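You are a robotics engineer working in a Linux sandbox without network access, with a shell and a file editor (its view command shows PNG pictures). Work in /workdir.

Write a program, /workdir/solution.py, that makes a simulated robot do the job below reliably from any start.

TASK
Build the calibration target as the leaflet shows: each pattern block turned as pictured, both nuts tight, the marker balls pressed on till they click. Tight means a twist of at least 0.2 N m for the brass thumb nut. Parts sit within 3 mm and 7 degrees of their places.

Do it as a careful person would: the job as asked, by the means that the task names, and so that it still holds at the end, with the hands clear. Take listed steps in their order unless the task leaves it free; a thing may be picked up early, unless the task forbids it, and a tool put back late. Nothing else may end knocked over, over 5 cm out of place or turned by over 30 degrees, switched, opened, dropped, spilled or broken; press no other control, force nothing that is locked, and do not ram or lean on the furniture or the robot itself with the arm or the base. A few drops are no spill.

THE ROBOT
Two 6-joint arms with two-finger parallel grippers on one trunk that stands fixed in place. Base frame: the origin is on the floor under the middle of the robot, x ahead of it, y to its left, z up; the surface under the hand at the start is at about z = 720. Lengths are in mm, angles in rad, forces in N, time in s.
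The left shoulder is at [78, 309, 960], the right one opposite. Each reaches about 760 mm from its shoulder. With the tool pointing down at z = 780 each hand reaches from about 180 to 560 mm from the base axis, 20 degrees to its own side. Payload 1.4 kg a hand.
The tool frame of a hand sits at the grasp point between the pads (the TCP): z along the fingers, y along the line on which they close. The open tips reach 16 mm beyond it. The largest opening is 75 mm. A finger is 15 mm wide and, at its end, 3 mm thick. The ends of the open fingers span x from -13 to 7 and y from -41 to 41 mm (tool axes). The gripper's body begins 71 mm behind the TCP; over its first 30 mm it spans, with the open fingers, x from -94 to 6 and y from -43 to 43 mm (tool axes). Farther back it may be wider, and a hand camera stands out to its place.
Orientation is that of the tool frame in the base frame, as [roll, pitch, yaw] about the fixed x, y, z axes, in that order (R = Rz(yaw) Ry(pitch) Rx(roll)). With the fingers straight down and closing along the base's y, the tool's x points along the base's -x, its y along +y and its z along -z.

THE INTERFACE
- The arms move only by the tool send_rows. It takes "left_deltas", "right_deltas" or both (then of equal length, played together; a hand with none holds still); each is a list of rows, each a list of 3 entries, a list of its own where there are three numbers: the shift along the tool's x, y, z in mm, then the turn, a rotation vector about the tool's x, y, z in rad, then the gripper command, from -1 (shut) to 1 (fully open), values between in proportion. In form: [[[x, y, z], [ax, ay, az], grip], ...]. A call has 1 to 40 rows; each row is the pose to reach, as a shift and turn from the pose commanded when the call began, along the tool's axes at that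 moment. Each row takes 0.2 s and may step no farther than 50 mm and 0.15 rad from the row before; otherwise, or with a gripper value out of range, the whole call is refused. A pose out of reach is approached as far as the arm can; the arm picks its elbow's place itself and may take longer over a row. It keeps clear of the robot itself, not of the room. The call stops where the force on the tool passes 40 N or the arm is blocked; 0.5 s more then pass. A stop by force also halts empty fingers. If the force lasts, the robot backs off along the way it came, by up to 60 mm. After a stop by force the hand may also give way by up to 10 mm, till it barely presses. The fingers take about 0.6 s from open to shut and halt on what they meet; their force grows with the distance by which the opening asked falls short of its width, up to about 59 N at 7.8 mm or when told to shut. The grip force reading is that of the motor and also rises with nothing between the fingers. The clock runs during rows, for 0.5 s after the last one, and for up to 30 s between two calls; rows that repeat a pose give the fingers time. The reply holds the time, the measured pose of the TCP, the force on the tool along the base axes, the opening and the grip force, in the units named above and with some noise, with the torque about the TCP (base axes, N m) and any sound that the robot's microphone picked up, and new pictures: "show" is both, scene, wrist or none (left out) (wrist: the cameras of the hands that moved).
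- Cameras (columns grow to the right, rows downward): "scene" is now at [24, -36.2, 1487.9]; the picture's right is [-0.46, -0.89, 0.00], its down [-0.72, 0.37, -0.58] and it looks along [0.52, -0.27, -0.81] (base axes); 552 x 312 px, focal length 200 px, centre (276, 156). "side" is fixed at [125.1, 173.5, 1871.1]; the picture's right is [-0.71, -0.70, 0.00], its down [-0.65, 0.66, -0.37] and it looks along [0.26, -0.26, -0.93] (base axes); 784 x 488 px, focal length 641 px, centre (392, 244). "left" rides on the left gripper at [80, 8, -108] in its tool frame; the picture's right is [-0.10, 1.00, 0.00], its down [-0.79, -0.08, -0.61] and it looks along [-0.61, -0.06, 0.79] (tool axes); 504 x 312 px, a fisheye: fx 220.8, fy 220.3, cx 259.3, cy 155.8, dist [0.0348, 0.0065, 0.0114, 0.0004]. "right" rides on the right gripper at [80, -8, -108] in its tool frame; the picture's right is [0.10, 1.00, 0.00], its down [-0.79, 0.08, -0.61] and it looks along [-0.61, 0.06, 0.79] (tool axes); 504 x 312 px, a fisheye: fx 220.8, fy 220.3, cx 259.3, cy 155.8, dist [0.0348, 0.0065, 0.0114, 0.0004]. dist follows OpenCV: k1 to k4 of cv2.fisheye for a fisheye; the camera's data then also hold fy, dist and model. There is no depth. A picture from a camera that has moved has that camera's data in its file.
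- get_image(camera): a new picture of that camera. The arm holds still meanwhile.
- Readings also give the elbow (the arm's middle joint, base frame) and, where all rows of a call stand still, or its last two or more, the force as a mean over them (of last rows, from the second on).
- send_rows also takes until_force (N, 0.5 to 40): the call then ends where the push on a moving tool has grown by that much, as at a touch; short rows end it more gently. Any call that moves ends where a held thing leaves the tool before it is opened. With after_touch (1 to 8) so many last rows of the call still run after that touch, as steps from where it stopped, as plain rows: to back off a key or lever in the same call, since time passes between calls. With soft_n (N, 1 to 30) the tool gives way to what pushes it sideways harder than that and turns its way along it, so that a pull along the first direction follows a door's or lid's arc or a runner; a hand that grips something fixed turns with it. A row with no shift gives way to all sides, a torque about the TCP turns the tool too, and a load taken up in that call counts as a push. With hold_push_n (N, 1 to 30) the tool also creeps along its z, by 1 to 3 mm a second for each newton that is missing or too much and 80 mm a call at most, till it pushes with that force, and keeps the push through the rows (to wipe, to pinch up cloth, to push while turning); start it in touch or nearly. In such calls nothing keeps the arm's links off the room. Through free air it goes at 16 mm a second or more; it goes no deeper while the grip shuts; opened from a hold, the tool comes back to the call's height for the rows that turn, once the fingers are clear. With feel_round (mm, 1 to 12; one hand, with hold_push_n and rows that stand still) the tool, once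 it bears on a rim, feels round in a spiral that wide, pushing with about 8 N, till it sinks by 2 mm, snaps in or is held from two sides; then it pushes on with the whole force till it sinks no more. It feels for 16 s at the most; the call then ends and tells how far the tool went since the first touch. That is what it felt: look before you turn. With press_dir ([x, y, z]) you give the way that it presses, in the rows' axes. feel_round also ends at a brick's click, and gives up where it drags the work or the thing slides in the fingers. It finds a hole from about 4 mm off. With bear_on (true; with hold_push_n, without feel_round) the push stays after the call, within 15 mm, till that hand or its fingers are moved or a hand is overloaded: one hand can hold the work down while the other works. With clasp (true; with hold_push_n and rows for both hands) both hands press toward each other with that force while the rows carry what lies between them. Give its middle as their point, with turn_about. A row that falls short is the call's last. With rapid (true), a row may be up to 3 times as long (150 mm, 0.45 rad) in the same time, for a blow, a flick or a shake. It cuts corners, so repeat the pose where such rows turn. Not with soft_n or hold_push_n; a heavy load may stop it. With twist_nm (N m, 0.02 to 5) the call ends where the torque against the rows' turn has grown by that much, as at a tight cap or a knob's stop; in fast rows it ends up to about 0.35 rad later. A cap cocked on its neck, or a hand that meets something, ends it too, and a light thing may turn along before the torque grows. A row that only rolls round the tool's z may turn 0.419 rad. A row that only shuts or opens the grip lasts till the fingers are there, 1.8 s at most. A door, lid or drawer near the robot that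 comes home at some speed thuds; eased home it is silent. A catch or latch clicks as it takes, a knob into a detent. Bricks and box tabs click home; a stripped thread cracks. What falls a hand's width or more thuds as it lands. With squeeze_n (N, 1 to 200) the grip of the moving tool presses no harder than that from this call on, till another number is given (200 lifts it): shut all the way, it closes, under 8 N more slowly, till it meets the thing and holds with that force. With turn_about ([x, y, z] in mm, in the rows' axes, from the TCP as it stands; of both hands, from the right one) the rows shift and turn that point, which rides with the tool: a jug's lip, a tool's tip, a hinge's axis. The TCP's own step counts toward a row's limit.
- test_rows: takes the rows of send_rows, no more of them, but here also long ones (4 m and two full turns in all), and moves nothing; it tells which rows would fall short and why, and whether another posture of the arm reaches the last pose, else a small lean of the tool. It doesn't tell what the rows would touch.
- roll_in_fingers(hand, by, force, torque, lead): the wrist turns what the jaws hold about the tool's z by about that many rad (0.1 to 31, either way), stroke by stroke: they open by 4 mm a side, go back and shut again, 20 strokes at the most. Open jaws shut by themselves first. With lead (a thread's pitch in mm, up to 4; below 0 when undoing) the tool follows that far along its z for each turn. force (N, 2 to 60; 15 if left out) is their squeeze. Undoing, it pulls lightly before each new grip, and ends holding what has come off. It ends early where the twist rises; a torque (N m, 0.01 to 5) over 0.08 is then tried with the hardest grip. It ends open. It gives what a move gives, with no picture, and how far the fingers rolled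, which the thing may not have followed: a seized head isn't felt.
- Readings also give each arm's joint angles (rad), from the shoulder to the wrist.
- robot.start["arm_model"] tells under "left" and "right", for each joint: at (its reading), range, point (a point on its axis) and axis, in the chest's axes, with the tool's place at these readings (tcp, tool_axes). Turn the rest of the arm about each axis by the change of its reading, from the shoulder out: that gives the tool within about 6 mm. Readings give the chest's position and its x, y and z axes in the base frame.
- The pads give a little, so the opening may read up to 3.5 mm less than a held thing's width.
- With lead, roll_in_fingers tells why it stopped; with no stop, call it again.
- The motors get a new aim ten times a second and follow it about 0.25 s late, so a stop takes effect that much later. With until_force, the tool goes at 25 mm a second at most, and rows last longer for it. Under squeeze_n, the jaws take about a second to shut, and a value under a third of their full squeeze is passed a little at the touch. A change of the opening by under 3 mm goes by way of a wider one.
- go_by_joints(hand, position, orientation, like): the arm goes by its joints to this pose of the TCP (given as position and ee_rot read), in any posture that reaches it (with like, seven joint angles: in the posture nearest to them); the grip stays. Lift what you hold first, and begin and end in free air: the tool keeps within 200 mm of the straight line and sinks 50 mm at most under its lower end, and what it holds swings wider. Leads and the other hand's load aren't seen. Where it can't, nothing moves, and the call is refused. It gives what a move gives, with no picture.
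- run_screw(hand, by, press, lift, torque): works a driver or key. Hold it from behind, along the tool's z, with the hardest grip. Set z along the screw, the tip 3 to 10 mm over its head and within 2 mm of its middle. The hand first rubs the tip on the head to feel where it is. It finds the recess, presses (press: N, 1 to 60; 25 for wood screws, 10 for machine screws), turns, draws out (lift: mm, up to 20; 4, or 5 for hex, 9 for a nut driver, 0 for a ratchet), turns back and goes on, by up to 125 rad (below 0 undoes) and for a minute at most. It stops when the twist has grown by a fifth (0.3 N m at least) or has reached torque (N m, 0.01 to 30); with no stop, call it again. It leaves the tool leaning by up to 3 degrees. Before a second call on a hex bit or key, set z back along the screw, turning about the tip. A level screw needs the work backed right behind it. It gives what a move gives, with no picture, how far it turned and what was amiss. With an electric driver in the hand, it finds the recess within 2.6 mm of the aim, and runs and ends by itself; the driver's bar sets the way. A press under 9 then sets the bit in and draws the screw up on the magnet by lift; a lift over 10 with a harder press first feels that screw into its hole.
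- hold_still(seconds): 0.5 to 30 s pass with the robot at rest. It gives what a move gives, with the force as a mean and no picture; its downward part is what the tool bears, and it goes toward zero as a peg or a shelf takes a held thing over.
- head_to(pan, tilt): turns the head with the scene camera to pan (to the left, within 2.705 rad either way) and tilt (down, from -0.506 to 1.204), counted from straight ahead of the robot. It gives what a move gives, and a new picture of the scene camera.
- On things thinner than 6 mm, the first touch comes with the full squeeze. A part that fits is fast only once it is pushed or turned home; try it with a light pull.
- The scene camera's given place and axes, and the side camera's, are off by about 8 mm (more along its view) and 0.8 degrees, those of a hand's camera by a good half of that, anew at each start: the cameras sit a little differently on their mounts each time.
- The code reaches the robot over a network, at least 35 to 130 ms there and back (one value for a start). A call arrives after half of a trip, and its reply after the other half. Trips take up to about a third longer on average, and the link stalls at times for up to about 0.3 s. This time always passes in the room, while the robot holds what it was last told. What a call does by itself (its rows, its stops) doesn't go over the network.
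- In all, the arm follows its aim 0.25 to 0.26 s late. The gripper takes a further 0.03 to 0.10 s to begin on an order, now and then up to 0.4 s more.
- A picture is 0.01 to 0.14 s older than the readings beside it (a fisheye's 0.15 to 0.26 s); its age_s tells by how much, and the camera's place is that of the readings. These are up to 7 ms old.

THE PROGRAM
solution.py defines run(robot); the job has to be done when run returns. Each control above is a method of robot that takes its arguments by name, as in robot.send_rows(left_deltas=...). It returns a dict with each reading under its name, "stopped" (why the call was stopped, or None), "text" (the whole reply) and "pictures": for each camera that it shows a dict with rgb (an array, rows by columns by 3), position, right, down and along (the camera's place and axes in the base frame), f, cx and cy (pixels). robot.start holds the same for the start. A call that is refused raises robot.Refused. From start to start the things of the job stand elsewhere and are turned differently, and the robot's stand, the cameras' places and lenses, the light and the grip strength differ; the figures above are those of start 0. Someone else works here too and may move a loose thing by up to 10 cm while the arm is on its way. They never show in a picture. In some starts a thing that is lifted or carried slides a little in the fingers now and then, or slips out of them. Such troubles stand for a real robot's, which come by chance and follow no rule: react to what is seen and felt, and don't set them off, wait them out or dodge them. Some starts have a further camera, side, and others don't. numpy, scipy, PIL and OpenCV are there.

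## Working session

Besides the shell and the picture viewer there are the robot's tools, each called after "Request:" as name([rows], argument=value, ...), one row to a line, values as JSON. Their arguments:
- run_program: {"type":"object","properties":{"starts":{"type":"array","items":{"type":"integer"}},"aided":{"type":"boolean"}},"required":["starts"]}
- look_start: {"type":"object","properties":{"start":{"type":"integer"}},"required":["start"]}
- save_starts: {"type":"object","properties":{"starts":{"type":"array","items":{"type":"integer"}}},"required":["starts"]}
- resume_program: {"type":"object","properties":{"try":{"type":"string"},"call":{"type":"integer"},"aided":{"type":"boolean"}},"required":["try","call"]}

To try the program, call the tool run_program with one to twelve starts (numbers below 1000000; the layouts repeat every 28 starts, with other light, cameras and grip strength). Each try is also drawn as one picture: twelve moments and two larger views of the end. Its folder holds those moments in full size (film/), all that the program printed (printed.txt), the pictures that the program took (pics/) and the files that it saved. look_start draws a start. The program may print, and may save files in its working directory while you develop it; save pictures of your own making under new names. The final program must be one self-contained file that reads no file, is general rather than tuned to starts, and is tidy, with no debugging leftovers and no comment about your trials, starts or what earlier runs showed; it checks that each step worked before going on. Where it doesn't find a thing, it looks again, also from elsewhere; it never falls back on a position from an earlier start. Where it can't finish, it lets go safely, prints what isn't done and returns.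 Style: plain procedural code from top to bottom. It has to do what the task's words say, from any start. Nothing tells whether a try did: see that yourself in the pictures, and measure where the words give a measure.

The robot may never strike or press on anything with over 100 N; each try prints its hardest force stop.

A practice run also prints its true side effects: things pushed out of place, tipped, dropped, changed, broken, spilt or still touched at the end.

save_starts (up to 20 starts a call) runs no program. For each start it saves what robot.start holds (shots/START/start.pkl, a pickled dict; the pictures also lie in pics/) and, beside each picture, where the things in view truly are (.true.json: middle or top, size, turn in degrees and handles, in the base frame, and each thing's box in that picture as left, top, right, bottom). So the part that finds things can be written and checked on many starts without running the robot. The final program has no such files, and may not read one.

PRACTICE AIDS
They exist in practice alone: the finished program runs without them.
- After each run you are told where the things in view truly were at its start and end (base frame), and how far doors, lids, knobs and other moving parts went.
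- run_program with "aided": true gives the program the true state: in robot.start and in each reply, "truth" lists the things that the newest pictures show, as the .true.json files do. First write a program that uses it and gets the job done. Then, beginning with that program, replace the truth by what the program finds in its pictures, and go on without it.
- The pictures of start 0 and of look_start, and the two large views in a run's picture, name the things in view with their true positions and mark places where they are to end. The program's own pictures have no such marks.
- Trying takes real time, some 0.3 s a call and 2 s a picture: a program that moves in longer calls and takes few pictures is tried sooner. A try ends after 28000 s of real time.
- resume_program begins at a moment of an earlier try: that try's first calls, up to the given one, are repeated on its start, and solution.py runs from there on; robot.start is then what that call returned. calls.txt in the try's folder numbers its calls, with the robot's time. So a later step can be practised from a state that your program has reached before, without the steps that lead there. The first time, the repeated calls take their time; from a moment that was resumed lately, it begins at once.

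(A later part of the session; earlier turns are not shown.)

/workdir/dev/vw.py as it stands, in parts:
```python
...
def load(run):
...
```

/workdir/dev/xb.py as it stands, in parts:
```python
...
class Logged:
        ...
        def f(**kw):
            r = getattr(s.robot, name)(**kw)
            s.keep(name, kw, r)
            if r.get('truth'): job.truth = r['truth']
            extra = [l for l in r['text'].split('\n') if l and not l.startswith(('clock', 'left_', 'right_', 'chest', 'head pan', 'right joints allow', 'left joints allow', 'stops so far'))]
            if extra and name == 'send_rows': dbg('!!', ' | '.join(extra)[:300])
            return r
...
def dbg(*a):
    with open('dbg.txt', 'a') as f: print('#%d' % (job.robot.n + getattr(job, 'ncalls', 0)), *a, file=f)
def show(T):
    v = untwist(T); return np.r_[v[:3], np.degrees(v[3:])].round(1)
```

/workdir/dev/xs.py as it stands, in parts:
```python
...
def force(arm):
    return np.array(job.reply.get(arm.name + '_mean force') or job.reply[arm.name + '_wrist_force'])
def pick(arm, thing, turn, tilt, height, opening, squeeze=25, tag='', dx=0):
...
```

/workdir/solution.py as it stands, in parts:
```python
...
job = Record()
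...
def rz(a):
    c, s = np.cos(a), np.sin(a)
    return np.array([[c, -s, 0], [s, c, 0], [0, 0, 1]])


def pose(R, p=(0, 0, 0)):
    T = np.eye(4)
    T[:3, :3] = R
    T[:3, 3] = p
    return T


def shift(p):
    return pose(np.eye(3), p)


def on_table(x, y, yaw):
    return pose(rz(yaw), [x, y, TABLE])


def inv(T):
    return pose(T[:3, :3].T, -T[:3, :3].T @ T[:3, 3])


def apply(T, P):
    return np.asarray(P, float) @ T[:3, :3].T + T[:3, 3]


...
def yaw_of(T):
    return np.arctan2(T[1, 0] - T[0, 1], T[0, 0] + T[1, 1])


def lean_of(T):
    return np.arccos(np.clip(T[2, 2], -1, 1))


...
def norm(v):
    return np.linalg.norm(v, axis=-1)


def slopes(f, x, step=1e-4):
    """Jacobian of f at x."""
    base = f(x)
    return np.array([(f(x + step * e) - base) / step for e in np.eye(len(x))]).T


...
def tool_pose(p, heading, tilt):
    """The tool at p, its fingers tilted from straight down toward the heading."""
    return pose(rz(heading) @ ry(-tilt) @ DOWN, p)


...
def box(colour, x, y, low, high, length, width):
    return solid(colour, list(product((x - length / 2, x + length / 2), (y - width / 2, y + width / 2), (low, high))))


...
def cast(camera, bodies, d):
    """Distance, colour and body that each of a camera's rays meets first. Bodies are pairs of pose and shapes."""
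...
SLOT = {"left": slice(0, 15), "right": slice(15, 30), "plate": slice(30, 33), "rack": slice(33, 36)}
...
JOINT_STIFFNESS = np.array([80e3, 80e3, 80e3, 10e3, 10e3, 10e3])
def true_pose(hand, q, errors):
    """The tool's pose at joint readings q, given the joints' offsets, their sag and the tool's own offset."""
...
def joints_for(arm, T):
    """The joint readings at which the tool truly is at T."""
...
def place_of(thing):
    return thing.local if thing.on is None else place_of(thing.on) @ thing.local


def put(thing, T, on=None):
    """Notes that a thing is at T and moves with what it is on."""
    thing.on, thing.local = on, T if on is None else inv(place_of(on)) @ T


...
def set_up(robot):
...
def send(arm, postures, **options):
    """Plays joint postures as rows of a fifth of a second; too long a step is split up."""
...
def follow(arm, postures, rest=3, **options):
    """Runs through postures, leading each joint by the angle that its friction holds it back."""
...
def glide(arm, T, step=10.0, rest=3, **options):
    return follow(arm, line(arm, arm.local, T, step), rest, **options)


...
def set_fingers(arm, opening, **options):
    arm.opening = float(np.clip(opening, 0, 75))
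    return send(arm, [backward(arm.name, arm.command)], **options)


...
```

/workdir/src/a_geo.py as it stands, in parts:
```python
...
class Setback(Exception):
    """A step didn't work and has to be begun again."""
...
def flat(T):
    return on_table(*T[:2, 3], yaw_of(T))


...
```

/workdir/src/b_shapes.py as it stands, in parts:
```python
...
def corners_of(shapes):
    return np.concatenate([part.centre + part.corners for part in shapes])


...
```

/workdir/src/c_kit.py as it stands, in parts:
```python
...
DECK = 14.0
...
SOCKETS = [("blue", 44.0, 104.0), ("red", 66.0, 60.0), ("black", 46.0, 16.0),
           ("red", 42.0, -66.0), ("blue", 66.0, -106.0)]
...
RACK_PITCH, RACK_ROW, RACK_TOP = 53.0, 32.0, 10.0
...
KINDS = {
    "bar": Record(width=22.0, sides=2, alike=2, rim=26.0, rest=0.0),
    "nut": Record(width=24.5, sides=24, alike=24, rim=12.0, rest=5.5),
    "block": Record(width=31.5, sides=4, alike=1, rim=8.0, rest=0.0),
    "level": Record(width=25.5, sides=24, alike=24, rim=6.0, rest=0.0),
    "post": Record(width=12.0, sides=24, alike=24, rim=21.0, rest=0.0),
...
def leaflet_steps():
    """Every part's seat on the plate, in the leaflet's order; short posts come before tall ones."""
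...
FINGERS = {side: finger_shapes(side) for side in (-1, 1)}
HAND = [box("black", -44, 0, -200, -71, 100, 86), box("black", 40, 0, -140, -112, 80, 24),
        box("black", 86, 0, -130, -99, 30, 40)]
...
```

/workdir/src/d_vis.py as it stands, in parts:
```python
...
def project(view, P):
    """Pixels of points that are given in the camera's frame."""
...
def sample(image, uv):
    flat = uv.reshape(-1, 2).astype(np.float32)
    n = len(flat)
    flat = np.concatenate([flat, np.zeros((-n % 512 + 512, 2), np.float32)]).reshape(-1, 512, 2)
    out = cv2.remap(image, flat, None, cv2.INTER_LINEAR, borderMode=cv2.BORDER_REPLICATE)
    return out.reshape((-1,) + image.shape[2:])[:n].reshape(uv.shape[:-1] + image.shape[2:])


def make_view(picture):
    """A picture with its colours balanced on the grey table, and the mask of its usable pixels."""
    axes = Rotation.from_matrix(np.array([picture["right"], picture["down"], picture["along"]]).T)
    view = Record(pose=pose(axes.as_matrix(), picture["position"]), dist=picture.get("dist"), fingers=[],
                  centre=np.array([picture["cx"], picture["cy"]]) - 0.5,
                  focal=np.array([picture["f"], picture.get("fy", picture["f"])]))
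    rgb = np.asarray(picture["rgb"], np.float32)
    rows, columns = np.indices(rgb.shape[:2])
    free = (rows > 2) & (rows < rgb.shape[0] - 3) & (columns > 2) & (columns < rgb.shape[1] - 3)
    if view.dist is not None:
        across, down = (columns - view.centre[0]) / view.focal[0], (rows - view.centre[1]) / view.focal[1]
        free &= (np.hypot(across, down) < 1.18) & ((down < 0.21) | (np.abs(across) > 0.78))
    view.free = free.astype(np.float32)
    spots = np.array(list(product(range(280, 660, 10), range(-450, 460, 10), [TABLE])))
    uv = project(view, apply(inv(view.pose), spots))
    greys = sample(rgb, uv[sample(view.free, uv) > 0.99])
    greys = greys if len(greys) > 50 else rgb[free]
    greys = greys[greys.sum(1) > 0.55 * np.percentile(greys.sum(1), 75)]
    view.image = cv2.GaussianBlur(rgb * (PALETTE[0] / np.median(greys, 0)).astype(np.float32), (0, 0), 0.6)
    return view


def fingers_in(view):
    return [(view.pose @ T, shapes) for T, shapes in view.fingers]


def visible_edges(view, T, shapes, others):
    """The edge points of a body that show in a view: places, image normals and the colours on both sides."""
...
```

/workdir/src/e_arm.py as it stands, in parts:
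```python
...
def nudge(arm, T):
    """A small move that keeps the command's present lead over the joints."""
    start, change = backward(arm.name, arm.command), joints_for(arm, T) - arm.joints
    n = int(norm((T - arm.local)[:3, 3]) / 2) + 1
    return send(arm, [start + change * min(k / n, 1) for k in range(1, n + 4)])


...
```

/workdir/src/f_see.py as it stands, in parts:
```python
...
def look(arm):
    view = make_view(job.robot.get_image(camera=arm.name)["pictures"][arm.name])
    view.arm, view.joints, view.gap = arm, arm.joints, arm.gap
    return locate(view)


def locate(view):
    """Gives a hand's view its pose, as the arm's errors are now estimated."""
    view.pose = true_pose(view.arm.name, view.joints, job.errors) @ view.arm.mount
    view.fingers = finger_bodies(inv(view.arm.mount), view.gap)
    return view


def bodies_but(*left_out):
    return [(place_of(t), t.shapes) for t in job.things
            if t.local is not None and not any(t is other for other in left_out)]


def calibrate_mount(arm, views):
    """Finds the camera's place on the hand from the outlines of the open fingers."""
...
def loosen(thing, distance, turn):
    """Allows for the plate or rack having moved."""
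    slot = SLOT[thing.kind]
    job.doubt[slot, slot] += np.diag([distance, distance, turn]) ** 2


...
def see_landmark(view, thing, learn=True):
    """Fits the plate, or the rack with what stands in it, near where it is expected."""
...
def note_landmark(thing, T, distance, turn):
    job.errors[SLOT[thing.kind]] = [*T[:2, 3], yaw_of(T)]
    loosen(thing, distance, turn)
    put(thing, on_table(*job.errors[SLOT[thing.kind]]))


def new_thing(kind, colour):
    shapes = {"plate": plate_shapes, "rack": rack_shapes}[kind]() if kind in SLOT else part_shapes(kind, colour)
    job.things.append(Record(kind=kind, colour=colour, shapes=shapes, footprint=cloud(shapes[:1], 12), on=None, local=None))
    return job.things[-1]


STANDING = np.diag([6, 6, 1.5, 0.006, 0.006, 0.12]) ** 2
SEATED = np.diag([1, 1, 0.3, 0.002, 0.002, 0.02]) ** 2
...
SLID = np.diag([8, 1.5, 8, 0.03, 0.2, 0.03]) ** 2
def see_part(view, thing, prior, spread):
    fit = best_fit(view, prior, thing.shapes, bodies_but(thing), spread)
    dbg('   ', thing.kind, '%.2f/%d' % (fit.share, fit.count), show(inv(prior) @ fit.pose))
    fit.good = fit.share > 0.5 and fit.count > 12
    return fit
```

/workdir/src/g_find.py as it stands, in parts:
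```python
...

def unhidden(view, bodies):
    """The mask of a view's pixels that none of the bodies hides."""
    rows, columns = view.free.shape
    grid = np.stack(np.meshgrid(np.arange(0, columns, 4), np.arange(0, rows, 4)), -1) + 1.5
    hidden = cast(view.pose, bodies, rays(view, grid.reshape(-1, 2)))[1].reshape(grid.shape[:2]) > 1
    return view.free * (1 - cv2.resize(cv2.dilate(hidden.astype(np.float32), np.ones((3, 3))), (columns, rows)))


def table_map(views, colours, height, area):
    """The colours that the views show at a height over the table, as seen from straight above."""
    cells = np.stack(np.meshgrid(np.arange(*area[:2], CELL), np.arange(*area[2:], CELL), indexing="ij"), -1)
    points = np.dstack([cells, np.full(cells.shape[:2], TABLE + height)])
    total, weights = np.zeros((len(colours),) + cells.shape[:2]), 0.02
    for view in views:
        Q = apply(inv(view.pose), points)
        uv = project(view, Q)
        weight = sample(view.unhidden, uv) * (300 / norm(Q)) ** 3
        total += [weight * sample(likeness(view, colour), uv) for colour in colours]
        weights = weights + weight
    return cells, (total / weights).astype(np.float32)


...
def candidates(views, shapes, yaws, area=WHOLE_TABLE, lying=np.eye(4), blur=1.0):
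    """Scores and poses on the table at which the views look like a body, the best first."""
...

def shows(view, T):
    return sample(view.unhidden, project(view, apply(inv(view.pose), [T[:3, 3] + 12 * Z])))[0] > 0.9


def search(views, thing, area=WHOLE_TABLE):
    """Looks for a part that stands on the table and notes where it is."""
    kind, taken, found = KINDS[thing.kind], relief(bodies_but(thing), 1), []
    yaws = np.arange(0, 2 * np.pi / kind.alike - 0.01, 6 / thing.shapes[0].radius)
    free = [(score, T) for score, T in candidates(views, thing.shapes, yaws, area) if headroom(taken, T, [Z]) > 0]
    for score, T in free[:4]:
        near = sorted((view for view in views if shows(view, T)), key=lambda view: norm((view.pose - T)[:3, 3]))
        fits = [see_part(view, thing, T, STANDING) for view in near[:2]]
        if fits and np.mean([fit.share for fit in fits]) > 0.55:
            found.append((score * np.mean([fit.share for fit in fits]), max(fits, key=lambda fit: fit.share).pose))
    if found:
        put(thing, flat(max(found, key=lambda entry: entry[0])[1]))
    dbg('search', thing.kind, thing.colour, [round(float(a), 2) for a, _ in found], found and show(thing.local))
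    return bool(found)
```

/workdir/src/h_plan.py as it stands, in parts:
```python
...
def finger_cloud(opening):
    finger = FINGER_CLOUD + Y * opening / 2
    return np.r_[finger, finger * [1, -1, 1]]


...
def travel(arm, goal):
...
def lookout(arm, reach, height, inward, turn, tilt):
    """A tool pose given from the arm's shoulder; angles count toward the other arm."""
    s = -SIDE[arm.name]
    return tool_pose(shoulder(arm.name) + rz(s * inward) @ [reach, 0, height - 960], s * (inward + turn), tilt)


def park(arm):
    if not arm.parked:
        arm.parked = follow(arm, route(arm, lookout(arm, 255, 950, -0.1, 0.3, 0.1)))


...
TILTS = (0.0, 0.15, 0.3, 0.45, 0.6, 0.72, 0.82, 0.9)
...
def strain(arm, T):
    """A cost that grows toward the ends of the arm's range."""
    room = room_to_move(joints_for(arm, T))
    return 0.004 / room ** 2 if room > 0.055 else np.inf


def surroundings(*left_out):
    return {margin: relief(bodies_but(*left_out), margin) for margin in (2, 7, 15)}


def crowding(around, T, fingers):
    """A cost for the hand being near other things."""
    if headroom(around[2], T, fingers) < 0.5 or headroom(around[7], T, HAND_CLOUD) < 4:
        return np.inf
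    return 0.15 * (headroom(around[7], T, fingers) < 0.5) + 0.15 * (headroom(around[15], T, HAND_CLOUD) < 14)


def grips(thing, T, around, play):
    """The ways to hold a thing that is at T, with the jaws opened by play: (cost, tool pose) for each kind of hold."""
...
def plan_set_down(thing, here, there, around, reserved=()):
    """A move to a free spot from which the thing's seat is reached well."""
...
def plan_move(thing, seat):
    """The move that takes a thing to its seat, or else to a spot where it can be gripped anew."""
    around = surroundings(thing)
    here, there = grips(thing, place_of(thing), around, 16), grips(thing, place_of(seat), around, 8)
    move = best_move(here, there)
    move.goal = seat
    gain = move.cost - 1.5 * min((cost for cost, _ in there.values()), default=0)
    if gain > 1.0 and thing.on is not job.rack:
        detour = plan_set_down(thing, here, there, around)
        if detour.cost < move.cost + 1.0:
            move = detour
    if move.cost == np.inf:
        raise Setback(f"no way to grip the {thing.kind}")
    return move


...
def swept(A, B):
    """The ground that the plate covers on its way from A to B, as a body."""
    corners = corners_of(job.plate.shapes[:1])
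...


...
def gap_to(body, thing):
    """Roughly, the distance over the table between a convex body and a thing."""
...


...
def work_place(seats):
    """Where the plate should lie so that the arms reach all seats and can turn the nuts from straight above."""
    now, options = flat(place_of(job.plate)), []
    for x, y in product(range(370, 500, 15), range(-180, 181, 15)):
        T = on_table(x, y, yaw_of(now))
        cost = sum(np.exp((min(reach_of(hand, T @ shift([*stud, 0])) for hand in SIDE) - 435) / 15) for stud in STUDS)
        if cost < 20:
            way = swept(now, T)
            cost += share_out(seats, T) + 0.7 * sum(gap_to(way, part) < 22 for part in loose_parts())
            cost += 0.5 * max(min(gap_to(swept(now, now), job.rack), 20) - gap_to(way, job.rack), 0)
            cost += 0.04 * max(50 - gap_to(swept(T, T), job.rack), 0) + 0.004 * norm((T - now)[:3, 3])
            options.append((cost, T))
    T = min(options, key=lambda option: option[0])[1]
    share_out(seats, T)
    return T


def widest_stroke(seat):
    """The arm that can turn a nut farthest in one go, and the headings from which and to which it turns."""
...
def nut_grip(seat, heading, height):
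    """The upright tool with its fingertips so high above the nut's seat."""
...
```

```bash
cd /workdir; cat > src/i_survey.py <<'E'


# ---------------------------------------------------------------- finding the kit

TOUR = [(220, 940, -0.1, 0, 0), (420, 910, -0.1, 0, 0.15), (430, 900, 0.2, 0.9, 0.15), (540, 900, 0.4, 0.8, 0.5),
        (520, 900, 0.5, 0, 0.5), (510, 900, 0.6, -0.9, 0.4), (400, 900, 0.5, 0, 0.1), (280, 910, 0.7, 0, 0)]
SECOND_TOUR = [(240, 920, 0.5, 0.7, -0.1), (400, 920, 0.7, 0, 0.15), (500, 920, 0.2, -0.2, 0.4),
               (480, 920, -0.15, 0.3, 0.3), (330, 920, -0.2, 0, 0)]


def tour(stations):
    """Views from both hands at a row of lookouts."""
    views = []
    for arm, station in product(job.arms.values(), stations):
        travel(arm, lookout(arm, *station))
        views.append(look(arm))
    return views


def head_view(pan, tilt):
    for arm in job.arms.values():
        park(arm)
    return make_view(job.robot.head_to(pan=pan, tilt=tilt)["pictures"]["scene"])


def find_landmark(thing, overviews, views):
    """Picks out the plate or rack in the overviews and confirms it in the hands' views, which calibrates the arms."""
    before = job.errors.copy(), job.doubt.copy()
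    for _, T in candidates(overviews, thing.shapes, np.radians(range(-90, 90, 5)))[:3]:
        note_landmark(thing, T, *((12, 0.03) if thing is job.plate else (20, 0.06)))
        order = sorted(views, key=lambda view: -len(visible_edges(locate(view), T, thing.shapes, []).P))[:12]
        missed = [view for view in order if not see_landmark(view, thing)]
        missed = [view for view in missed if not see_landmark(view, thing)]
        if len(order) - len(missed) >= (8 if thing is job.plate else 3):
            note_landmark(thing, on_table(*job.errors[SLOT[thing.kind]]), 0, 0)
            return True
        job.errors, job.doubt, thing.local = before[0].copy(), before[1].copy(), None
    return False


def read_rack(views):
    """Notes the balls in the rack and which post stands in which holder."""
    slots = [place_of(job.rack) @ shift([0, k * RACK_PITCH, RACK_TOP]) for k in range(-2, 3)]
    posts = [new_thing("post", colour) for colour, _, _ in SOCKETS]
    match = np.zeros((len(slots), len(posts)))
    for (i, slot), (j, post) in product(enumerate(slots), enumerate(posts)):
        T = slot @ shift(X * RACK_ROW)
        match[i, j] = sum(see_part(view, post, T, SEATED).share for view in nearest_views(views, T @ shift(Z * 40), 4))
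    dbg('rack', (match * 10).round().tolist())
    for i, j in zip(*linear_sum_assignment(-match)):
        put(posts[j], slots[i] @ shift(X * RACK_ROW), job.rack)
        put(new_thing("ball", "pearl"), slots[i] @ shift(-X * RACK_ROW), job.rack)


def find_kit():
    """Finds the plate, the rack and the loose parts."""
    overview, views = head_view(0.0, 1.05), tour(TOUR)
    for arm in job.arms.values():
        calibrate_mount(arm, [view for view in views if view.arm is arm][1:7:2])
    job.plate, job.rack = new_thing("plate", "plate"), new_thing("rack", "wood")
    for thing in (job.plate, job.rack):
        if not (find_landmark(thing, [overview], views) or find_landmark(thing, [head_view(0.3, 0.85)], views)
                or find_landmark(thing, views, views)):
            raise Setback(f"the {thing.kind} isn't to be found")
    job.keep_off.append((place_of(job.plate), LEAFLET))
    views = [locate(view) for view in views]
    read_rack(views)
    seats = [seat for seat in leaflet_steps() if seat.kind not in ("post", "ball")]
    seats.sort(key=lambda seat: (["bar", "block", "level", "nut"].index(seat.kind), seat.colour == "white"))
    missing = [thing for thing in [new_thing(seat.kind, seat.colour) for seat in seats] if not search(views, thing)]
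    if missing:
        views = tour(SECOND_TOUR)
        for thing in missing:
            search(views, thing)
    covered = np.concatenate([apply(T, corners_of(shapes)) for T, shapes in bodies_but()])
    job.kit_span = covered[:, 1].min(), covered[:, 1].max()


def find_again(thing):
    """Looks over the whole table for a part that has gone."""
    if not any(search(tour(stations), thing) for stations in (SECOND_TOUR, TOUR)):
        raise Setback(f"the {thing.colour} {thing.kind} isn't to be found")
E
cat > src/j_do.py <<'E'


# ---------------------------------------------------------------- picking up and putting down

def must(worked, what):
    if not worked:
        raise Setback(what)


def look_round(arm, free=True):
    """A view, with the plate and rack placed as it shows them. Only a hand that touches nothing is calibrated on."""
    view = look(arm)
    for thing in (job.rack, job.plate):
        if norm((place_of(thing) - arm.local)[:3, 3]) < 330:
            loosen(thing, 0.3, 0.002)
            see_landmark(view, thing, free)
    return view


def see_waiting(view, thing):
    """Checks that a part is still where it was, and notes its pose as the view shows it."""
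    T = place_of(thing)
    if thing.on is not None:
        fit = see_part(view, thing, T, SEATED)
        must(fit.good, f"the {thing.kind} doesn't show where it was")
        return fit.pose
    fit = see_part(view, thing, flat(T), STANDING)
    if thing.kind == "block" and fit.good:
        turned = [see_part(view, thing, fit.pose @ pose(rz(k * np.pi / 2)), SEATED) for k in (1, 2, 3)]
        fit = max([fit] + [other for other in turned if other.share > fit.share + 0.05], key=lambda f: f.share)
    if not fit.good:
        x, y = T[:2, 3]
        if not search([view], thing, (x - 230, x + 230, y - 230, y + 230)):
            thing.local = None
        raise Setback(f"the {thing.colour} {thing.kind} has moved")
    put(thing, fit.pose)
    return fit.pose


def holds(arm, thing):
    return -4.5 < arm.gap - KINDS[thing.kind].width < 2.5


def pick_up(arm, thing, tool):
    grip = inv(place_of(thing)) @ tool
    over = max(corners_of(thing.shapes)[:, 2].max() - grip[2, 3], 0) + 30
    arm.opening = KINDS[thing.kind].width + 16
    travel(arm, shift(Z * (over + 35)) @ tool)
    T = see_waiting(look_round(arm), thing)
    for up in (over, 0):
        must(glide(arm, shift(Z * up) @ T @ grip, 4), "the hand was stopped")
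        T = see_waiting(look_round(arm, up > 0), thing)
    for _ in range(2):
        dbg('grip miss', show(inv(T @ grip) @ arm.local))
        if norm((T @ grip - arm.local)[:3, 3]) > 1.6:
            must(nudge(arm, T @ grip), "the hand was stopped")
            T = see_waiting(look_round(arm, False), thing)
    set_fingers(arm, 0, squeeze_n=200)
    must(holds(arm, thing), f"the grip missed the {thing.kind}")
    view = look_round(arm, False)
    fit = see_part(view, thing, place_of(thing), GRIPPED)
    put(thing, fit.pose if fit.good else T, arm)
    arm.load, thing.gripped = thing, thing.local
    dbg('gripped', arm.gap, show(grip @ thing.local))
    must(glide(arm, shift(Z * 20) @ arm.local, 3, rest=0), f"the {thing.kind} didn't come up")


def see_load(arm, free=True):
    """Looks at the held part, which may have slid in the fingers."""
    thing = arm.load
    must(holds(arm, thing), f"the {thing.kind} has slipped out")
    view = look_round(arm, free)
    fit = see_part(view, thing, arm.local @ thing.gripped, HELD / (25 if thing.kind == "post" else 1))
    if fit.share < 0.75:
        slid = see_part(view, thing, arm.local @ thing.gripped, SLID)
        if slid.good and slid.share > fit.share + 0.15:
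            fit, thing.gripped = slid, inv(arm.local) @ slid.pose
            dbg('SLID')
    put(thing, fit.pose if fit.good else arm.local @ thing.gripped, arm)


def let_go(arm):
    """Opens the fingers a little and lifts them off the part."""
    thing = arm.load
    set_fingers(arm, KINDS[thing.kind].width + 8)
    T, arm.load = place_of(thing), None
    put(thing, T, job.plate if gap_to(swept(*[flat(place_of(job.plate))] * 2), thing) < 0 else None)
    top = apply(T, corners_of(thing.shapes))[:, 2].max()
    glide(arm, shift(Z * (top + 35 - arm.local[2, 3])) @ arm.local, 5)


def set_down(arm, T):
    thing = arm.load
    travel(arm, shift(Z * 20) @ T @ inv(thing.local))
    see_load(arm)
    glide(arm, shift(-Z * 2.5) @ T @ inv(thing.local), 3)
    let_go(arm)
    see_waiting(look_round(arm), thing)


def miss_of(thing, T):
    """A part's sideways distance from a pose, and how far its highest end is above it."""
    local = inv(T) @ place_of(thing)
    return norm(local[:2, 3]), local[2, 3] + (88 * abs(local[2, 1]) if thing.kind == "bar" else 0)


def insert(arm, seat, spin):
    """Brings the held part over its seat by eye and lowers it; where it lands on the rim, tries again beside that."""
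    thing, kind = arm.load, KINDS[seat.kind]

    def tool_for(up, aside=(0, 0)):
        heading = np.arctan2(-arm.local[0, 1], arm.local[1, 1])
        return shift(rz(heading) @ [*aside, up]) @ place_of(seat) @ spin @ inv(thing.local)

    def height(free=False):
        see_load(arm, free)
        dbg('  at', show(inv(place_of(seat)) @ place_of(thing) @ inv(spin)), np.round(job.reply[arm.name + '_wrist_force']), job.reply.get('heard'))
        return miss_of(thing, place_of(seat) @ spin)[1]

    travel(arm, tool_for(kind.rim + 32))
    height(free=True)
    for aside in SEARCH_PATTERN:
        must(glide(arm, tool_for(kind.rim + 14, aside), 4), "the hand was stopped")
        for up in (8, 3):
            height(free=True)
            nudge(arm, tool_for(kind.rim + up, aside))
        height()
        nudge(arm, tool_for(max(kind.rim - 9, kind.rest - 4), aside))
        heard = bool(job.reply.get("heard"))
        if height() < kind.rim - 2.5:
            for push in (3, 3, 3):
                nudge(arm, tool_for(kind.rest - push))
                heard |= bool(job.reply.get("heard"))
                if height() < kind.rest + 2 and (heard or seat.kind != "ball"):
                    return
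        dbg('RETRY', seat.kind)
        glide(arm, shift(Z * (kind.rim + 28 - miss_of(thing, place_of(seat))[1])) @ arm.local, 5, rest=0)
    raise Setback(f"the {thing.kind} doesn't go in")


SEARCH_PATTERN = [(0, 0), (0, 0), (1.5, 0), (-1.5, 0), (0, 1.3), (0, -1.3), (3, 0), (-3, 0), (0, 0), (4.5, 0), (-4.5, 0)]


def sits(view, seat):
    """Whether the view shows a part upright in its seat."""
    thing, kind = seat.part, KINDS[seat.kind]
    T = place_of(seat) @ shift(Z * kind.rest)
    fit = see_part(view, thing, T, RESTING)
    local = inv(T) @ fit.pose
    dbg('sits', show(local))
    return fit.good and norm(local[:3, 3]) < 3 and lean_of(local) < 0.09


def carry(thing, move):
    """Carries out a planned move."""
    arm, grip = move.arm, inv(place_of(thing)) @ move.pick
    dbg('MOVE', thing.kind, thing.colour, arm.name, round(move.cost, 2), 'tilt', round(np.degrees(np.pi - lean_of(move.pick))), show(place_of(thing))[[0, 1, 5]], '->', show(place_of(move.goal))[[0, 1, 2]], 'clock', job.reply['clock'], 'cpu', round(time.process_time()))
    spin = pose(rz(yaw_of(inv(place_of(move.goal)) @ move.drop @ inv(grip))))
    pick_up(arm, thing, move.pick)
    if move.goal.on is None:
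        set_down(arm, move.goal.local @ spin)
    else:
        insert(arm, move.goal, spin)
        let_go(arm)
        must(sits(look_round(arm), move.goal), f"the {thing.kind} doesn't sit right")
        put(thing, place_of(move.goal), job.plate)


def recover(why):
    """Frees the hands after a setback."""
    print("setback:", why)
    dbg('SETBACK', why)
    for arm in job.arms.values():
        if arm.load and not holds(arm, arm.load):
            arm.load.on, arm.load.local, arm.load = None, None, None
        if arm.load:
            raise SystemExit
        if arm.opening < 5:
            set_fingers(arm, arm.gap + 10)


def persist(step, *arguments):
    """Repeats a step until it says that it is done."""
    for _ in range(8):
        try:
            if step(*arguments):
                return True
        except Setback as why:
            recover(why)
    return False


# ---------------------------------------------------------------- the leaflet's steps

def clear_away(seat, goal):
    """Moves a part out of the plate's way."""
    thing, way = seat.part, swept(flat(place_of(job.plate)), goal)
    if thing.local is None:
        find_again(thing)
    if thing.on is not None or gap_to(way, thing) > 22:
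        return True
    around = surroundings(thing)
    there = grips(thing, goal @ seat.local, surroundings(*job.things), 8)
    move = plan_set_down(thing, grips(thing, place_of(thing), around, 16), there, around, [way])
    must(move.cost < np.inf, f"no way to grip the {thing.kind}")
    carry(thing, move)
    return False


def pulled(arm, T, force):
    """The posture to command so that the soft arm, at T, pulls with a force."""
    q = joints_for(arm, T)
    return q + slopes(lambda x: true_pose(arm.name, x, job.errors)[:3, 3], q).T @ force / JOINT_STIFFNESS


def pull_plate(goal):
    """Slides the plate toward the goal by the rib between two pockets."""
    now = flat(place_of(job.plate))
    way = (goal - now)[:3, 3]
    dbg('PULL', show(now), show(goal))
    if norm(way) < 18:
        return True
    around, fingers, options = surroundings(job.plate), finger_cloud(32), []
    for arm, y, tilt in product(job.arms.values(), (-23, 23), TILTS[2:6]):
        grip = tool_pose([-62, y, DECK + 1.5], 0, tilt) @ shift([-6, 0, -17])
        lever = abs(np.cross([-62, y, 0], way)[2]) / norm(way)
        cost = sum(strain(arm, T @ grip) + crowding(around, T @ grip, fingers) for T in (now, goal)) + tilt / 5 + lever / 100
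        options.append((cost, arm, grip))
    cost, arm, grip = min(options, key=lambda option: option[0])
    must(cost < np.inf, "no way to grip the plate")
    arm.opening = 32.0
    travel(arm, shift(Z * 55) @ now @ grip)
    for up in (22, 0):
        look_round(arm)
        must(glide(arm, shift(Z * up) @ place_of(job.plate) @ grip, 4), "the hand was stopped")
    look_round(arm, False)
    nudge(arm, place_of(job.plate) @ grip)
    set_fingers(arm, 0, squeeze_n=200)
    dbg('rib', arm.gap, show(inv(place_of(job.plate) @ grip) @ arm.local))
    must(9 < arm.gap < 15, "the grip missed the plate's rib")
    start, n = arm.local, int(norm(way) / 5) + 1
    shares = [0] * 4 + [k / n for k in range(n)] + [1] * 8
    pulls = [3, 6, 9, 12] + [12] * (n + 4) + [9, 6, 3, 0]
    send(arm, [pulled(arm, shift(way * share) @ start, way / norm(way) * pull) for share, pull in zip(shares, pulls)])
    note_landmark(job.plate, arm.local @ inv(start) @ now, 8, 0.06)
    send(arm, [arm.joints])
    set_fingers(arm, 32)
    glide(arm, shift(Z * 80) @ arm.local)
    must(see_landmark(look(arm), job.plate), "the plate doesn't show")
    return False


def seat_part(seat):
    thing = seat.part
    if thing.local is None:
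        find_again(thing)
    move = plan_move(thing, seat)
    carry(thing, move)
    return move.goal is seat


def twist_on(arm):
    return job.reply[arm.name + "_torque"][2]


def turn_hand(arm, seat, headings, heights, pace):
    n = int(max(abs(headings[1] - headings[0]) / pace, abs(heights[1] - heights[0]) / 2.5)) + 2
    return [joints_for(arm, nut_grip(seat, *step)) for step in np.linspace(*zip(headings, heights), n)]


def tighten(seat):
    """Runs a nut down with a light grip, stroke by stroke, and tries after each whether a hard grip meets resistance."""
    arm, first, last = widest_stroke(seat)
    must(first - last > 1.0, "no room to turn the nut")
    arm.opening, heading, idle = 42.0, first, []
    travel(arm, nut_grip(seat, first, 45))
    look_round(arm)
    must(glide(arm, nut_grip(seat, first, 18), 4), "the hand was stopped")
    for _ in range(int(70 / (first - last - 0.4))):
        look_round(arm)
        must(follow(arm, turn_hand(arm, seat, (heading, first), (18, 18), 0.135) + turn_hand(arm, seat, (first, first), (18, 7), 1)), "the hand was stopped")
        set_fingers(arm, 0, squeeze_n=22)
        must(holds(arm, seat.part), "the grip missed the nut")
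        heading = last + 0.5
        must(follow(arm, turn_hand(arm, seat, (first, heading), (5, 5), 0.12)), "the hand was stopped")
        idle.append(twist_on(arm))
        set_fingers(arm, 0, squeeze_n=200)
        twists = []
        for turn in (0.15, 0.07, 0.07, 0.07, 0.07, 0.07):
            follow(arm, turn_hand(arm, seat, (heading, heading - turn), (5, 5), 0.05))
            heading -= turn
            twists.append(twist_on(arm) - min(np.median(idle), 0.1))
            if not 0.12 < twists[-1] < 0.42:
                break
        dbg('stroke', idle[-1], np.round(twists, 2).tolist(), arm.gap, show(inv(nut_grip(seat, heading, 5)) @ arm.local))
        send(arm, [arm.joints])
        set_fingers(arm, 42)
        if max(twists) > 0.33:
            glide(arm, shift(Z * 35) @ arm.local, 5)
            fit = see_part(look_round(arm), seat.part, place_of(seat), RESTING)
            return True
    return False


def build():
    """Goes through the leaflet; returns what is left undone."""
    find_kit()
    seats = leaflet_steps()
    goal = work_place(seats)
    for seat in seats:
        persist(clear_away, seat, goal)
    persist(pull_plate, goal)
    undone = []
    for seat in seats:
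        if not (persist(seat_part, seat) and (seat.kind != "nut" or persist(tighten, seat))):
            undone.append(f"{seat.colour} {seat.kind}")
    return undone


def run(robot):
    set_up(robot)
    undone = build()
    for arm in job.arms.values():
        park(arm)
    print("not done: " + ", ".join(undone) if undone else "done")
E
python3 - <<'E'
s=open('src/g_find.py').read()
s=s.replace('''def unhidden(view, bodies):
    """The mask of a view's pixels that none of the bodies hides."""''','''def unhidden(view):
    """The mask of a view's usable pixels that the fingers don't hide."""
    if view.unhidden is not None:
        return view.unhidden''').replace("cast(view.pose, bodies, rays","cast(view.pose, fingers_in(view), rays")
s=s.replace("    return view.free * (1 - cv2.resize(cv2.dilate(hidden.astype(np.float32), np.ones((3, 3))), (columns, rows)))","    view.unhidden = view.free * (1 - cv2.resize(cv2.dilate(hidden.astype(np.float32), np.ones((3, 3))), (columns, rows)))\n    return view.unhidden")
s=s.replace("sample(view.unhidden, uv)","sample(unhidden(view), uv)")
a=s.index('def shows'); b=s.index('def search')
s=s[:a]+'''def nearest_views(views, T, count):
    """The nearest of the views that show a place."""
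    showing = [view for view in views if sample(unhidden(view), project(view, apply(inv(view.pose), [T[:3, 3]])))[0] > 0.9]
    return sorted(showing, key=lambda view: norm((view.pose - T)[:3, 3]))[:count]


'''+s[b:]
s=s.replace('''        near = sorted((view for view in views if shows(view, T)), key=lambda view: norm((view.pose - T)[:3, 3]))
        fits = [see_part(view, thing, T, STANDING) for view in near[:2]]''','''        fits = [see_part(view, thing, T, STANDING) for view in nearest_views(views, shift(Z * 12) @ T, 2)]''')
s=s.replace("for score, T in free[:4]:","for score, T in free[:3]:")
open('src/g_find.py','w').write(s)
s=open('src/d_vis.py').read().replace('dist=picture.get("dist"), fingers=[],','dist=picture.get("dist"), fingers=[], unhidden=None,'); open('src/d_vis.py','w').write(s)
s=open('src/f_see.py').read().replace('HELD = ','''GRIPPED = np.diag([2, 2, 0.3, 0.01, 0.01, 0.05]) ** 2
RESTING = np.diag([0.4, 0.4, 3, 0.03, 0.03, 0.02]) ** 2
HELD = '''); open('src/f_see.py','w').write(s)
s=open('src/c_kit.py').read().replace('''HAND = [''','''LEAFLET = [box("white", 250 + high / 4, 0, 0, high, 280, 420) for high in range(40, 321, 40)]
HAND = ['''); open('src/c_kit.py','w').write(s)
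s=open('src/h_plan.py').read().replace("range(370, 500, 15)","range(385, 500, 15)"); open('src/h_plan.py','w').write(s)
E
cat >> dev/xb.py <<'E'
_run = run
def run(robot):
    try: _run(Logged(robot))
    except SystemExit: print('gave up')
    dbg('END', job.reply['clock'], 'cpu', round(time.process_time()), show(place_of(job.plate)))
E
cat > mk.sh <<'E'
#!/bin/bash
cat /workdir/src/[a-z]_*.py /workdir/dev/xb.py "$@" > /workdir/solution.py
E
./mk.sh; grep -n "flat" src/[bd]_*.py | head; python3 -m pyflakes solution.py 2>&1 | head
```

```text
src/b_shapes.py:64:    flat, rise = d[:, 0] ** 2 + d[:, 1] ** 2 + 1e-12, d[:, 2] + 1e-12
src/b_shapes.py:65:    middle = -(d[:, :2] @ o[:2]) / flat
src/b_shapes.py:66:    q = middle ** 2 - (o[:2] @ o[:2] - h[0] ** 2) / flat
src/b_shapes.py:69:    bore = np.sqrt(np.maximum(q - (h[0] ** 2 - part.bore ** 2) / flat, 0))
src/b_shapes.py:83:            near = np.flatnonzero(ways @ to > np.sqrt(clear)) if clear > 0 else np.arange(len(d))
src/d_vis.py:18:    flat = (np.asarray(uv, float) - view.centre) / view.focal
src/d_vis.py:19:    r = np.maximum(norm(flat), 1e-9)
src/d_vis.py:25:    return np.concatenate([flat * (np.sin(a) / r)[..., None], np.cos(a)[..., None]], -1)
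src/d_vis.py:29:    flat = uv.reshape(-1, 2).astype(np.float32)
src/d_vis.py:30:    n = len(flat)
python3.13: No module named pyflakes
```

```bash
cd /workdir; sed -i 's/\bflat(/settled(/g' src/*.py; ./mk.sh
```

```text
(no output)
```

Request:
run_program(starts=[10,24])

```text
start 10: the program ran to its end; ended at 464 s after 292 calls; force stops 0; side effects: cal nut1 is still touched; picture: runs/024_start10/film.png
truly, at the start (base frame, mm): green pattern block middle [350.0, 167.0, 732.0], turned -118.0 degrees; white pattern block middle [268.0, -211.0, 732.0], turned 115.0 degrees; orange pattern block middle [579.0, -323.0, 732.0], turned -170.0 degrees; purple pattern block middle [505.0, 229.0, 732.0], turned 126.0 degrees; yellow pattern block middle [581.0, -155.0, 732.0], turned 170.0 degrees; striped scale bar middle [335.0, -8.0, 727.0], turned -118.0 degrees; round bubble level middle [521.0, -239.0, 729.0], turned -43.0 degrees; blue marker post middle [386.0, 369.0, 773.0], turned -9.0 degrees; red marker post middle [402.0, 474.0, 761.0], turned -9.0 degrees; black marker post middle [370.0, 264.0, 786.0], turned -9.0 degrees; red marker post middle [394.0, 421.0, 761.0], turned -9.0 degrees; blue marker post middle [378.0, 317.0, 773.0], turned -9.0 degrees; brass thumb nut middle [464.0, -268.0, 728.0], turned -77.0 degrees; brass thumb nut middle [502.0, -120.0, 728.0], turned -154.0 degrees; marker ball middle [339.0, 483.0, 744.0], turned -9.0 degrees; marker ball middle [331.0, 431.0, 744.0], turned -9.0 degrees
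truly, at the end (base frame, mm): green pattern block middle [443.0, 277.0, 732.0], turned -120.0 degrees; white pattern block middle [268.0, -211.0, 732.0], turned 115.0 degrees; orange pattern block middle [579.0, -323.0, 732.0], turned -170.0 degrees; purple pattern block middle [505.0, 229.0, 732.0], turned 126.0 degrees; yellow pattern block middle [581.0, -155.0, 732.0], turned 170.0 degrees; striped scale bar middle [301.0, 110.0, 727.0], turned -92.0 degrees; round bubble level middle [521.0, -239.0, 729.0], turned -43.0 degrees; blue marker post middle [386.0, 369.0, 773.0], turned -9.0 degrees; red marker post middle [402.0, 474.0, 761.0], turned -9.0 degrees; black marker post middle [370.0, 264.0, 786.0], turned -9.0 degrees; red marker post middle [394.0, 421.0, 761.0], turned -9.0 degrees; blue marker post middle [378.0, 317.0, 773.0], turned -9.0 degrees; brass thumb nut middle [464.0, -268.0, 728.0], turned -77.0 degrees; brass thumb nut middle [390.0, 136.0, 788.0], turned -109.0 degrees; marker ball middle [339.0, 483.0, 744.0], turned -9.0 degrees; marker ball middle [331.0, 431.0, 744.0], turned -9.0 degrees
setback: the grip missed the bar
setback: the grip missed the bar
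setback: the grip missed the bar
setback: the grip missed the bar
setback: the grip missed the bar
setback: the grip missed the bar
setback: the grip missed the bar
setback: the grip missed the bar
setback: no way to grip the bar
setback: no way to grip the bar
setback: no way to grip the bar
setback: no way to grip the bar
setback: no way to grip the bar
setback: no way to grip the bar
setback: no way to grip the bar
setback: no way to grip the bar
setback: the nut doesn't go in
gave up

start 24: the program ran to its end; ended at 1679 s after 901 calls; force stops 1, the hardest at 40 N; side effects: cal yellow is still touched; picture: runs/024_start24/film.png
truly, at the start (base frame, mm): green pattern block middle [549.0, -279.0, 732.0], turned -151.0 degrees; white pattern block middle [421.0, -117.0, 732.0], turned 115.0 degrees; orange pattern block middle [341.0, -249.0, 732.0], turned 24.0 degrees; purple pattern block middle [620.0, -233.0, 732.0], turned 139.0 degrees; yellow pattern block middle [530.0, -208.0, 732.0], turned -82.0 degrees; striped scale bar middle [381.0, 38.0, 727.0], turned 87.0 degrees; round bubble level middle [464.0, -57.0, 729.0], turned 44.0 degrees; blue marker post middle [459.0, 388.0, 773.0], turned 4.0 degrees; red marker post middle [452.0, 494.0, 761.0], turned 4.0 degrees; black marker post middle [466.0, 282.0, 786.0], turned 4.0 degrees; red marker post middle [455.0, 441.0, 761.0], turned 4.0 degrees; blue marker post middle [462.0, 335.0, 773.0], turned 4.0 degrees; brass thumb nut middle [613.0, -322.0, 728.0], turned -118.0 degrees; brass thumb nut middle [315.0, -145.0, 728.0], turned -70.0 degrees; marker ball middle [388.0, 490.0, 744.0], turned 4.0 degrees; marker ball middle [391.0, 437.0, 744.0], turned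 4.0 degrees
truly, at the end (base frame, mm): green pattern block middle [326.0, 152.0, 736.0], turned -86.0 degrees; white pattern block middle [361.0, 106.0, 746.0], turned -93.0 degrees; orange pattern block middle [358.0, 59.0, 746.0], turned -89.0 degrees; purple pattern block middle [620.0, -233.0, 732.0], turned 139.0 degrees; yellow pattern block middle [353.0, -38.0, 773.0], turned -89.0 degrees; striped scale bar middle [363.0, 113.0, 727.0], turned 81.0 degrees; round bubble level middle [378.0, -159.0, 729.0], turned 44.0 degrees; blue marker post middle [459.0, 388.0, 773.0], turned 4.0 degrees; red marker post middle [452.0, 494.0, 761.0], turned 4.0 degrees; black marker post middle [466.0, 282.0, 786.0], turned 4.0 degrees; red marker post middle [455.0, 441.0, 761.0], turned 4.0 degrees; blue marker post middle [462.0, 335.0, 773.0], turned 4.0 degrees; brass thumb nut middle [414.0, -29.0, 745.0], turned -93.0 degrees; brass thumb nut middle [407.0, 146.0, 751.0], turned -48.0 degrees; marker ball middle [388.0, 490.0, 744.0], turned 4.0 degrees; marker ball middle [391.0, 437.0, 744.0], turned 4.0 degrees
the bar
setback: the grip missed the bar
setback: the grip missed the bar
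setback: the grip missed the bar
setback: the grip missed the bar
setback: the grip missed the plate's rib
setback: the grip missed the plate's rib
setback: the grip missed the plate's rib
setback: the grip missed the plate's rib
setback: the grip missed the plate's rib
setback: the grip missed the plate's rib
setback: no way to grip the bar
setback: no way to grip the bar
setback: no way to grip the bar
setback: no way to grip the bar
setback: no way to grip the bar
setback: no way to grip the bar
setback: no way to grip the bar
setback: no way to grip the bar
setback: the brass nut has moved
setback: the left arm was stopped: stopped in row 4 (left hand): the force on the tool passed its limit at 40 N (the readings are from after the stop); the commanded pose is now the measured one
setback: the nut doesn't sit right
setback: the nut doesn't show where it was
setback: the nut doesn't show where it was
setback: the nut doesn't show where it was
setback: the nut doesn't show where it was
setback: the nut doesn't show where it was
setback: the nut doesn't sit right
setback: the nut doesn't show where it was
setback: the nut doesn't show where it was
setback: the nut doesn't show where it was
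setback: the nut doesn't show where it was
setback: the nut doesn't show where it was
setback: the nut doesn't show where it was
setback: the nut doesn't show where it was
setback: the block doesn't sit right
setback: the block doesn't show where it was
setback: the block doesn't show where it was
setback: the block doesn't show where it was
setback: the block doesn't show where it was
setback: the block doesn't show where it was
setback: the block doesn't show where it was
setback: the block doesn't show where it was
setback: the white block has moved
setback: the block doesn't sit right
setback: the block doesn't sit right
setback: the block doesn't show where it was
setback: the block doesn't sit right
setback: the block doesn't show where it was
setback: the block doesn't show where it was
setback: the block doesn't show where it was
setback: the block doesn't sit right
setback: the purple block has moved
setback: the purple block has moved
setback: the purple block has moved
setback: the purple block has moved
setback: the purple block has moved
setback: the purple block has moved
setback: the purple block has moved
setback: the purple block has moved
setback: the block doesn't go in
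gave up
```

```bash
cd /workdir; grep -v '^#[0-9]*     ' runs/024_start10/dbg.txt | sed 's/  */ /g' | head -42 | cut -c1-200; grep -n -A16 'MOVE bar' runs/024_start10/dbg.txt | head -18 | sed 's/  */ /g'; grep rib runs/024_start24/dbg.txt | head -4
```

```text
#36 rack [[19.0, 21.0, 34.0, 21.0, 19.0], [26.0, 5.0, 23.0, 5.0, 26.0], [26.0, 3.0, 17.0, 3.0, 26.0], [5.0, 6.0, 2.0, 6.0, 5.0], [1.0, 25.0, 11.0, 25.0, 1.0]]
#36 search bar white [0.33, 0.2, 0.21] [332.8 -10.5 720. 0. 0. 152.1]
#36 search block green [0.43] [347.3 166.5 720. 0. 0. -28.6]
#36 search block orange [0.33, 0.04] [ 571.5 -330.6 720. 0. 0. -79.9]
#36 search block purple [0.45] [ 502.1 229.8 720. -0. -0. -145.4]
#36 search block yellow [0.42] [ 575.4 -157.6 720. -0. -0. -101. ]
#36 search block white [0.36] [ 261. -210.4 720. -0. -0. -155.6]
#36 search level lime [0.6] [ 514.3 -246.6 720. 0. 0. -0. ]
#36 search nut brass [0.63, 0.59] [ 496.5 -124. 720. 0. 0. 0. ]
#36 search nut brass [0.59] [ 457.2 -274.4 720. 0. 0. -0. ]
#36 MOVE bar white right 0.57 tilt 9 [332.8 -10.5 152.1] -> [ 345. -148.8 720. ] clock 70.3 cpu 18
#42 grip miss [ -2.2 0.3 -10. 0.4 0.4 -0. ]
#44 grip miss [ -2.1 0.2 -10. -0.2 0.1 0. ]
#47 SETBACK the grip missed the bar
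#48 MOVE bar white right 0.57 tilt 9 [328.9 -8. 151.8] -> [ 345. -148.8 720. ] clock 107.0 cpu 20
#54 grip miss [ -1.6 -1.6 -10.3 0.6 0.4 -0.3]
#56 grip miss [ -1.5 -1.5 -10.2 0.5 0.3 -0.3]
#59 SETBACK the grip missed the bar
#60 MOVE bar white right 0.59 tilt 9 [337.1 7.3 151.8] -> [ 345. -148.8 720. ] clock 124.3 cpu 21
#66 grip miss [ -1.7 -0.7 -10.2 0.3 0.2 -0.4]
#68 grip miss [ -1.8 -0.8 -10.1 0.3 0.3 -0.4]
#71 SETBACK the grip missed the bar
#72 MOVE bar white right 0.61 tilt 9 [342.5 17.6 151.9] -> [ 345. -148.8 720. ] clock 141.8 cpu 22
#78 grip miss [ -2.2 -0.6 -10.1 0.3 0.2 -0.5]
#80 grip miss [ -2.2 -0.6 -10. 0.3 0.2 -0.2]
#83 SETBACK the grip missed the bar
#84 MOVE bar white right 0.63 tilt 9 [349.7 31.4 151.9] -> [ 345. -148.8 720. ] clock 159.6 cpu 24
#90 grip miss [ -1.9 -0.6 -10.1 0.3 0.2 -0.3]
#92 grip miss [ -1.9 -0.6 -10.1 0.3 0.2 -0.3]
#95 SETBACK the grip missed the bar
#96 MOVE bar white right 0.65 tilt 9 [355.7 43.6 151.7] -> [ 345. -148.8 720. ] clock 177.2 cpu 25
#102 grip miss [ -1. -1.2 -10.4 0.6 0.4 -0.3]
#104 grip miss [ -0.9 -1.2 -10.2 0.5 0.3 -0.3]
#107 SETBACK the grip missed the bar
#108 MOVE bar white right 0.66 tilt 9 [357.7 47.2 151.5] -> [ 345. -148.8 720. ] clock 194.8 cpu 27
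#114 grip miss [ -2.2 0.8 -10.1 0.3 -0. -0.2]
#116 grip miss [ -2.2 0.7 -10. -0.1 -0.1 -0.1]
#119 SETBACK the grip missed the bar
#120 MOVE bar white right 0.66 tilt 9 [359.7 46.7 151.4] -> [ 345. -148.8 720. ] clock 212.2 cpu 28
#126 grip miss [ -3. 0.6 -10. 0. 0.3 -0.1]
#128 grip miss [-3. 0.6 -9.8 -0.3 0.2 -0.1]
#131 SETBACK the grip missed the bar
184:#36 MOVE bar white right 0.57 tilt 9 [332.8 -10.5 152.1] -> [ 345. -148.8 720. ] clock 70.3 cpu 18
185-#38 plate 0.98/304 [536.6 49. 719.9 0.2 0.1 -0.4]
186-#38 bar 0.91/475 [ 3.8 -0.7 -0.1 0.1 0.1 -0.3]
187-#40 plate 0.97/188 [536.6 48.4 720.1 0.2 0. -0.4]
188-#40 bar 0.88/508 [0.2 0.3 0.2 0. 0.1 0.1]
189-#42 plate 0.99/87 [535.7 48. 719.3 0.2 0.1 -0.5]
190-#42 bar 0.88/525 [ 0.6 -0. -0.6 -0. 0.1 0. ]
191-#42 grip miss [ -2.2 0.3 -10. 0.4 0.4 -0. ]
192-#44 plate 0.97/87 [535.4 47.9 718.8 0.1 0.2 -0.5]
193-#44 bar 0.88/522 [-0.1 -0. -1.1 0.1 0.1 -0. ]
194-#44 grip miss [ -2.1 0.2 -10. -0.2 0.1 0. ]
195-#46 plate 0.98/88 [534.9 47.7 718.3 0. 0.2 -0.5]
196-#46 bar 0.88/522 [ 0.2 0. -1.7 0.1 0.1 -0. ]
197-#47 SETBACK the grip missed the bar
198:#48 MOVE bar white right 0.57 tilt 9 [328.9 -8. 151.8] -> [ 345. -148.8 720. ] clock 107.0 cpu 20
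199-#50 plate 0.99/294 [536.9 47.5 720.6 0.1 0.1 -0.4]
200-#50 bar 0.91/475 [ -0.8 -17.3 0.5 0.1 0. 0. ]
201-#52 plate 0.98/179 [536.6 48. 719.9 0.2 0.1 -0.4]
#158 rib 12.6 [-0.5  0.4  1.1 -0.3 -0.4 -0. ]
#173 rib 0.0 [35.1  4.8  2.3 -1.4  7.9  0.2]
#173 SETBACK the grip missed the plate's rib
#183 rib 0.0 [60.9 30.  -5.  -6.5 14.2  2.6]
```

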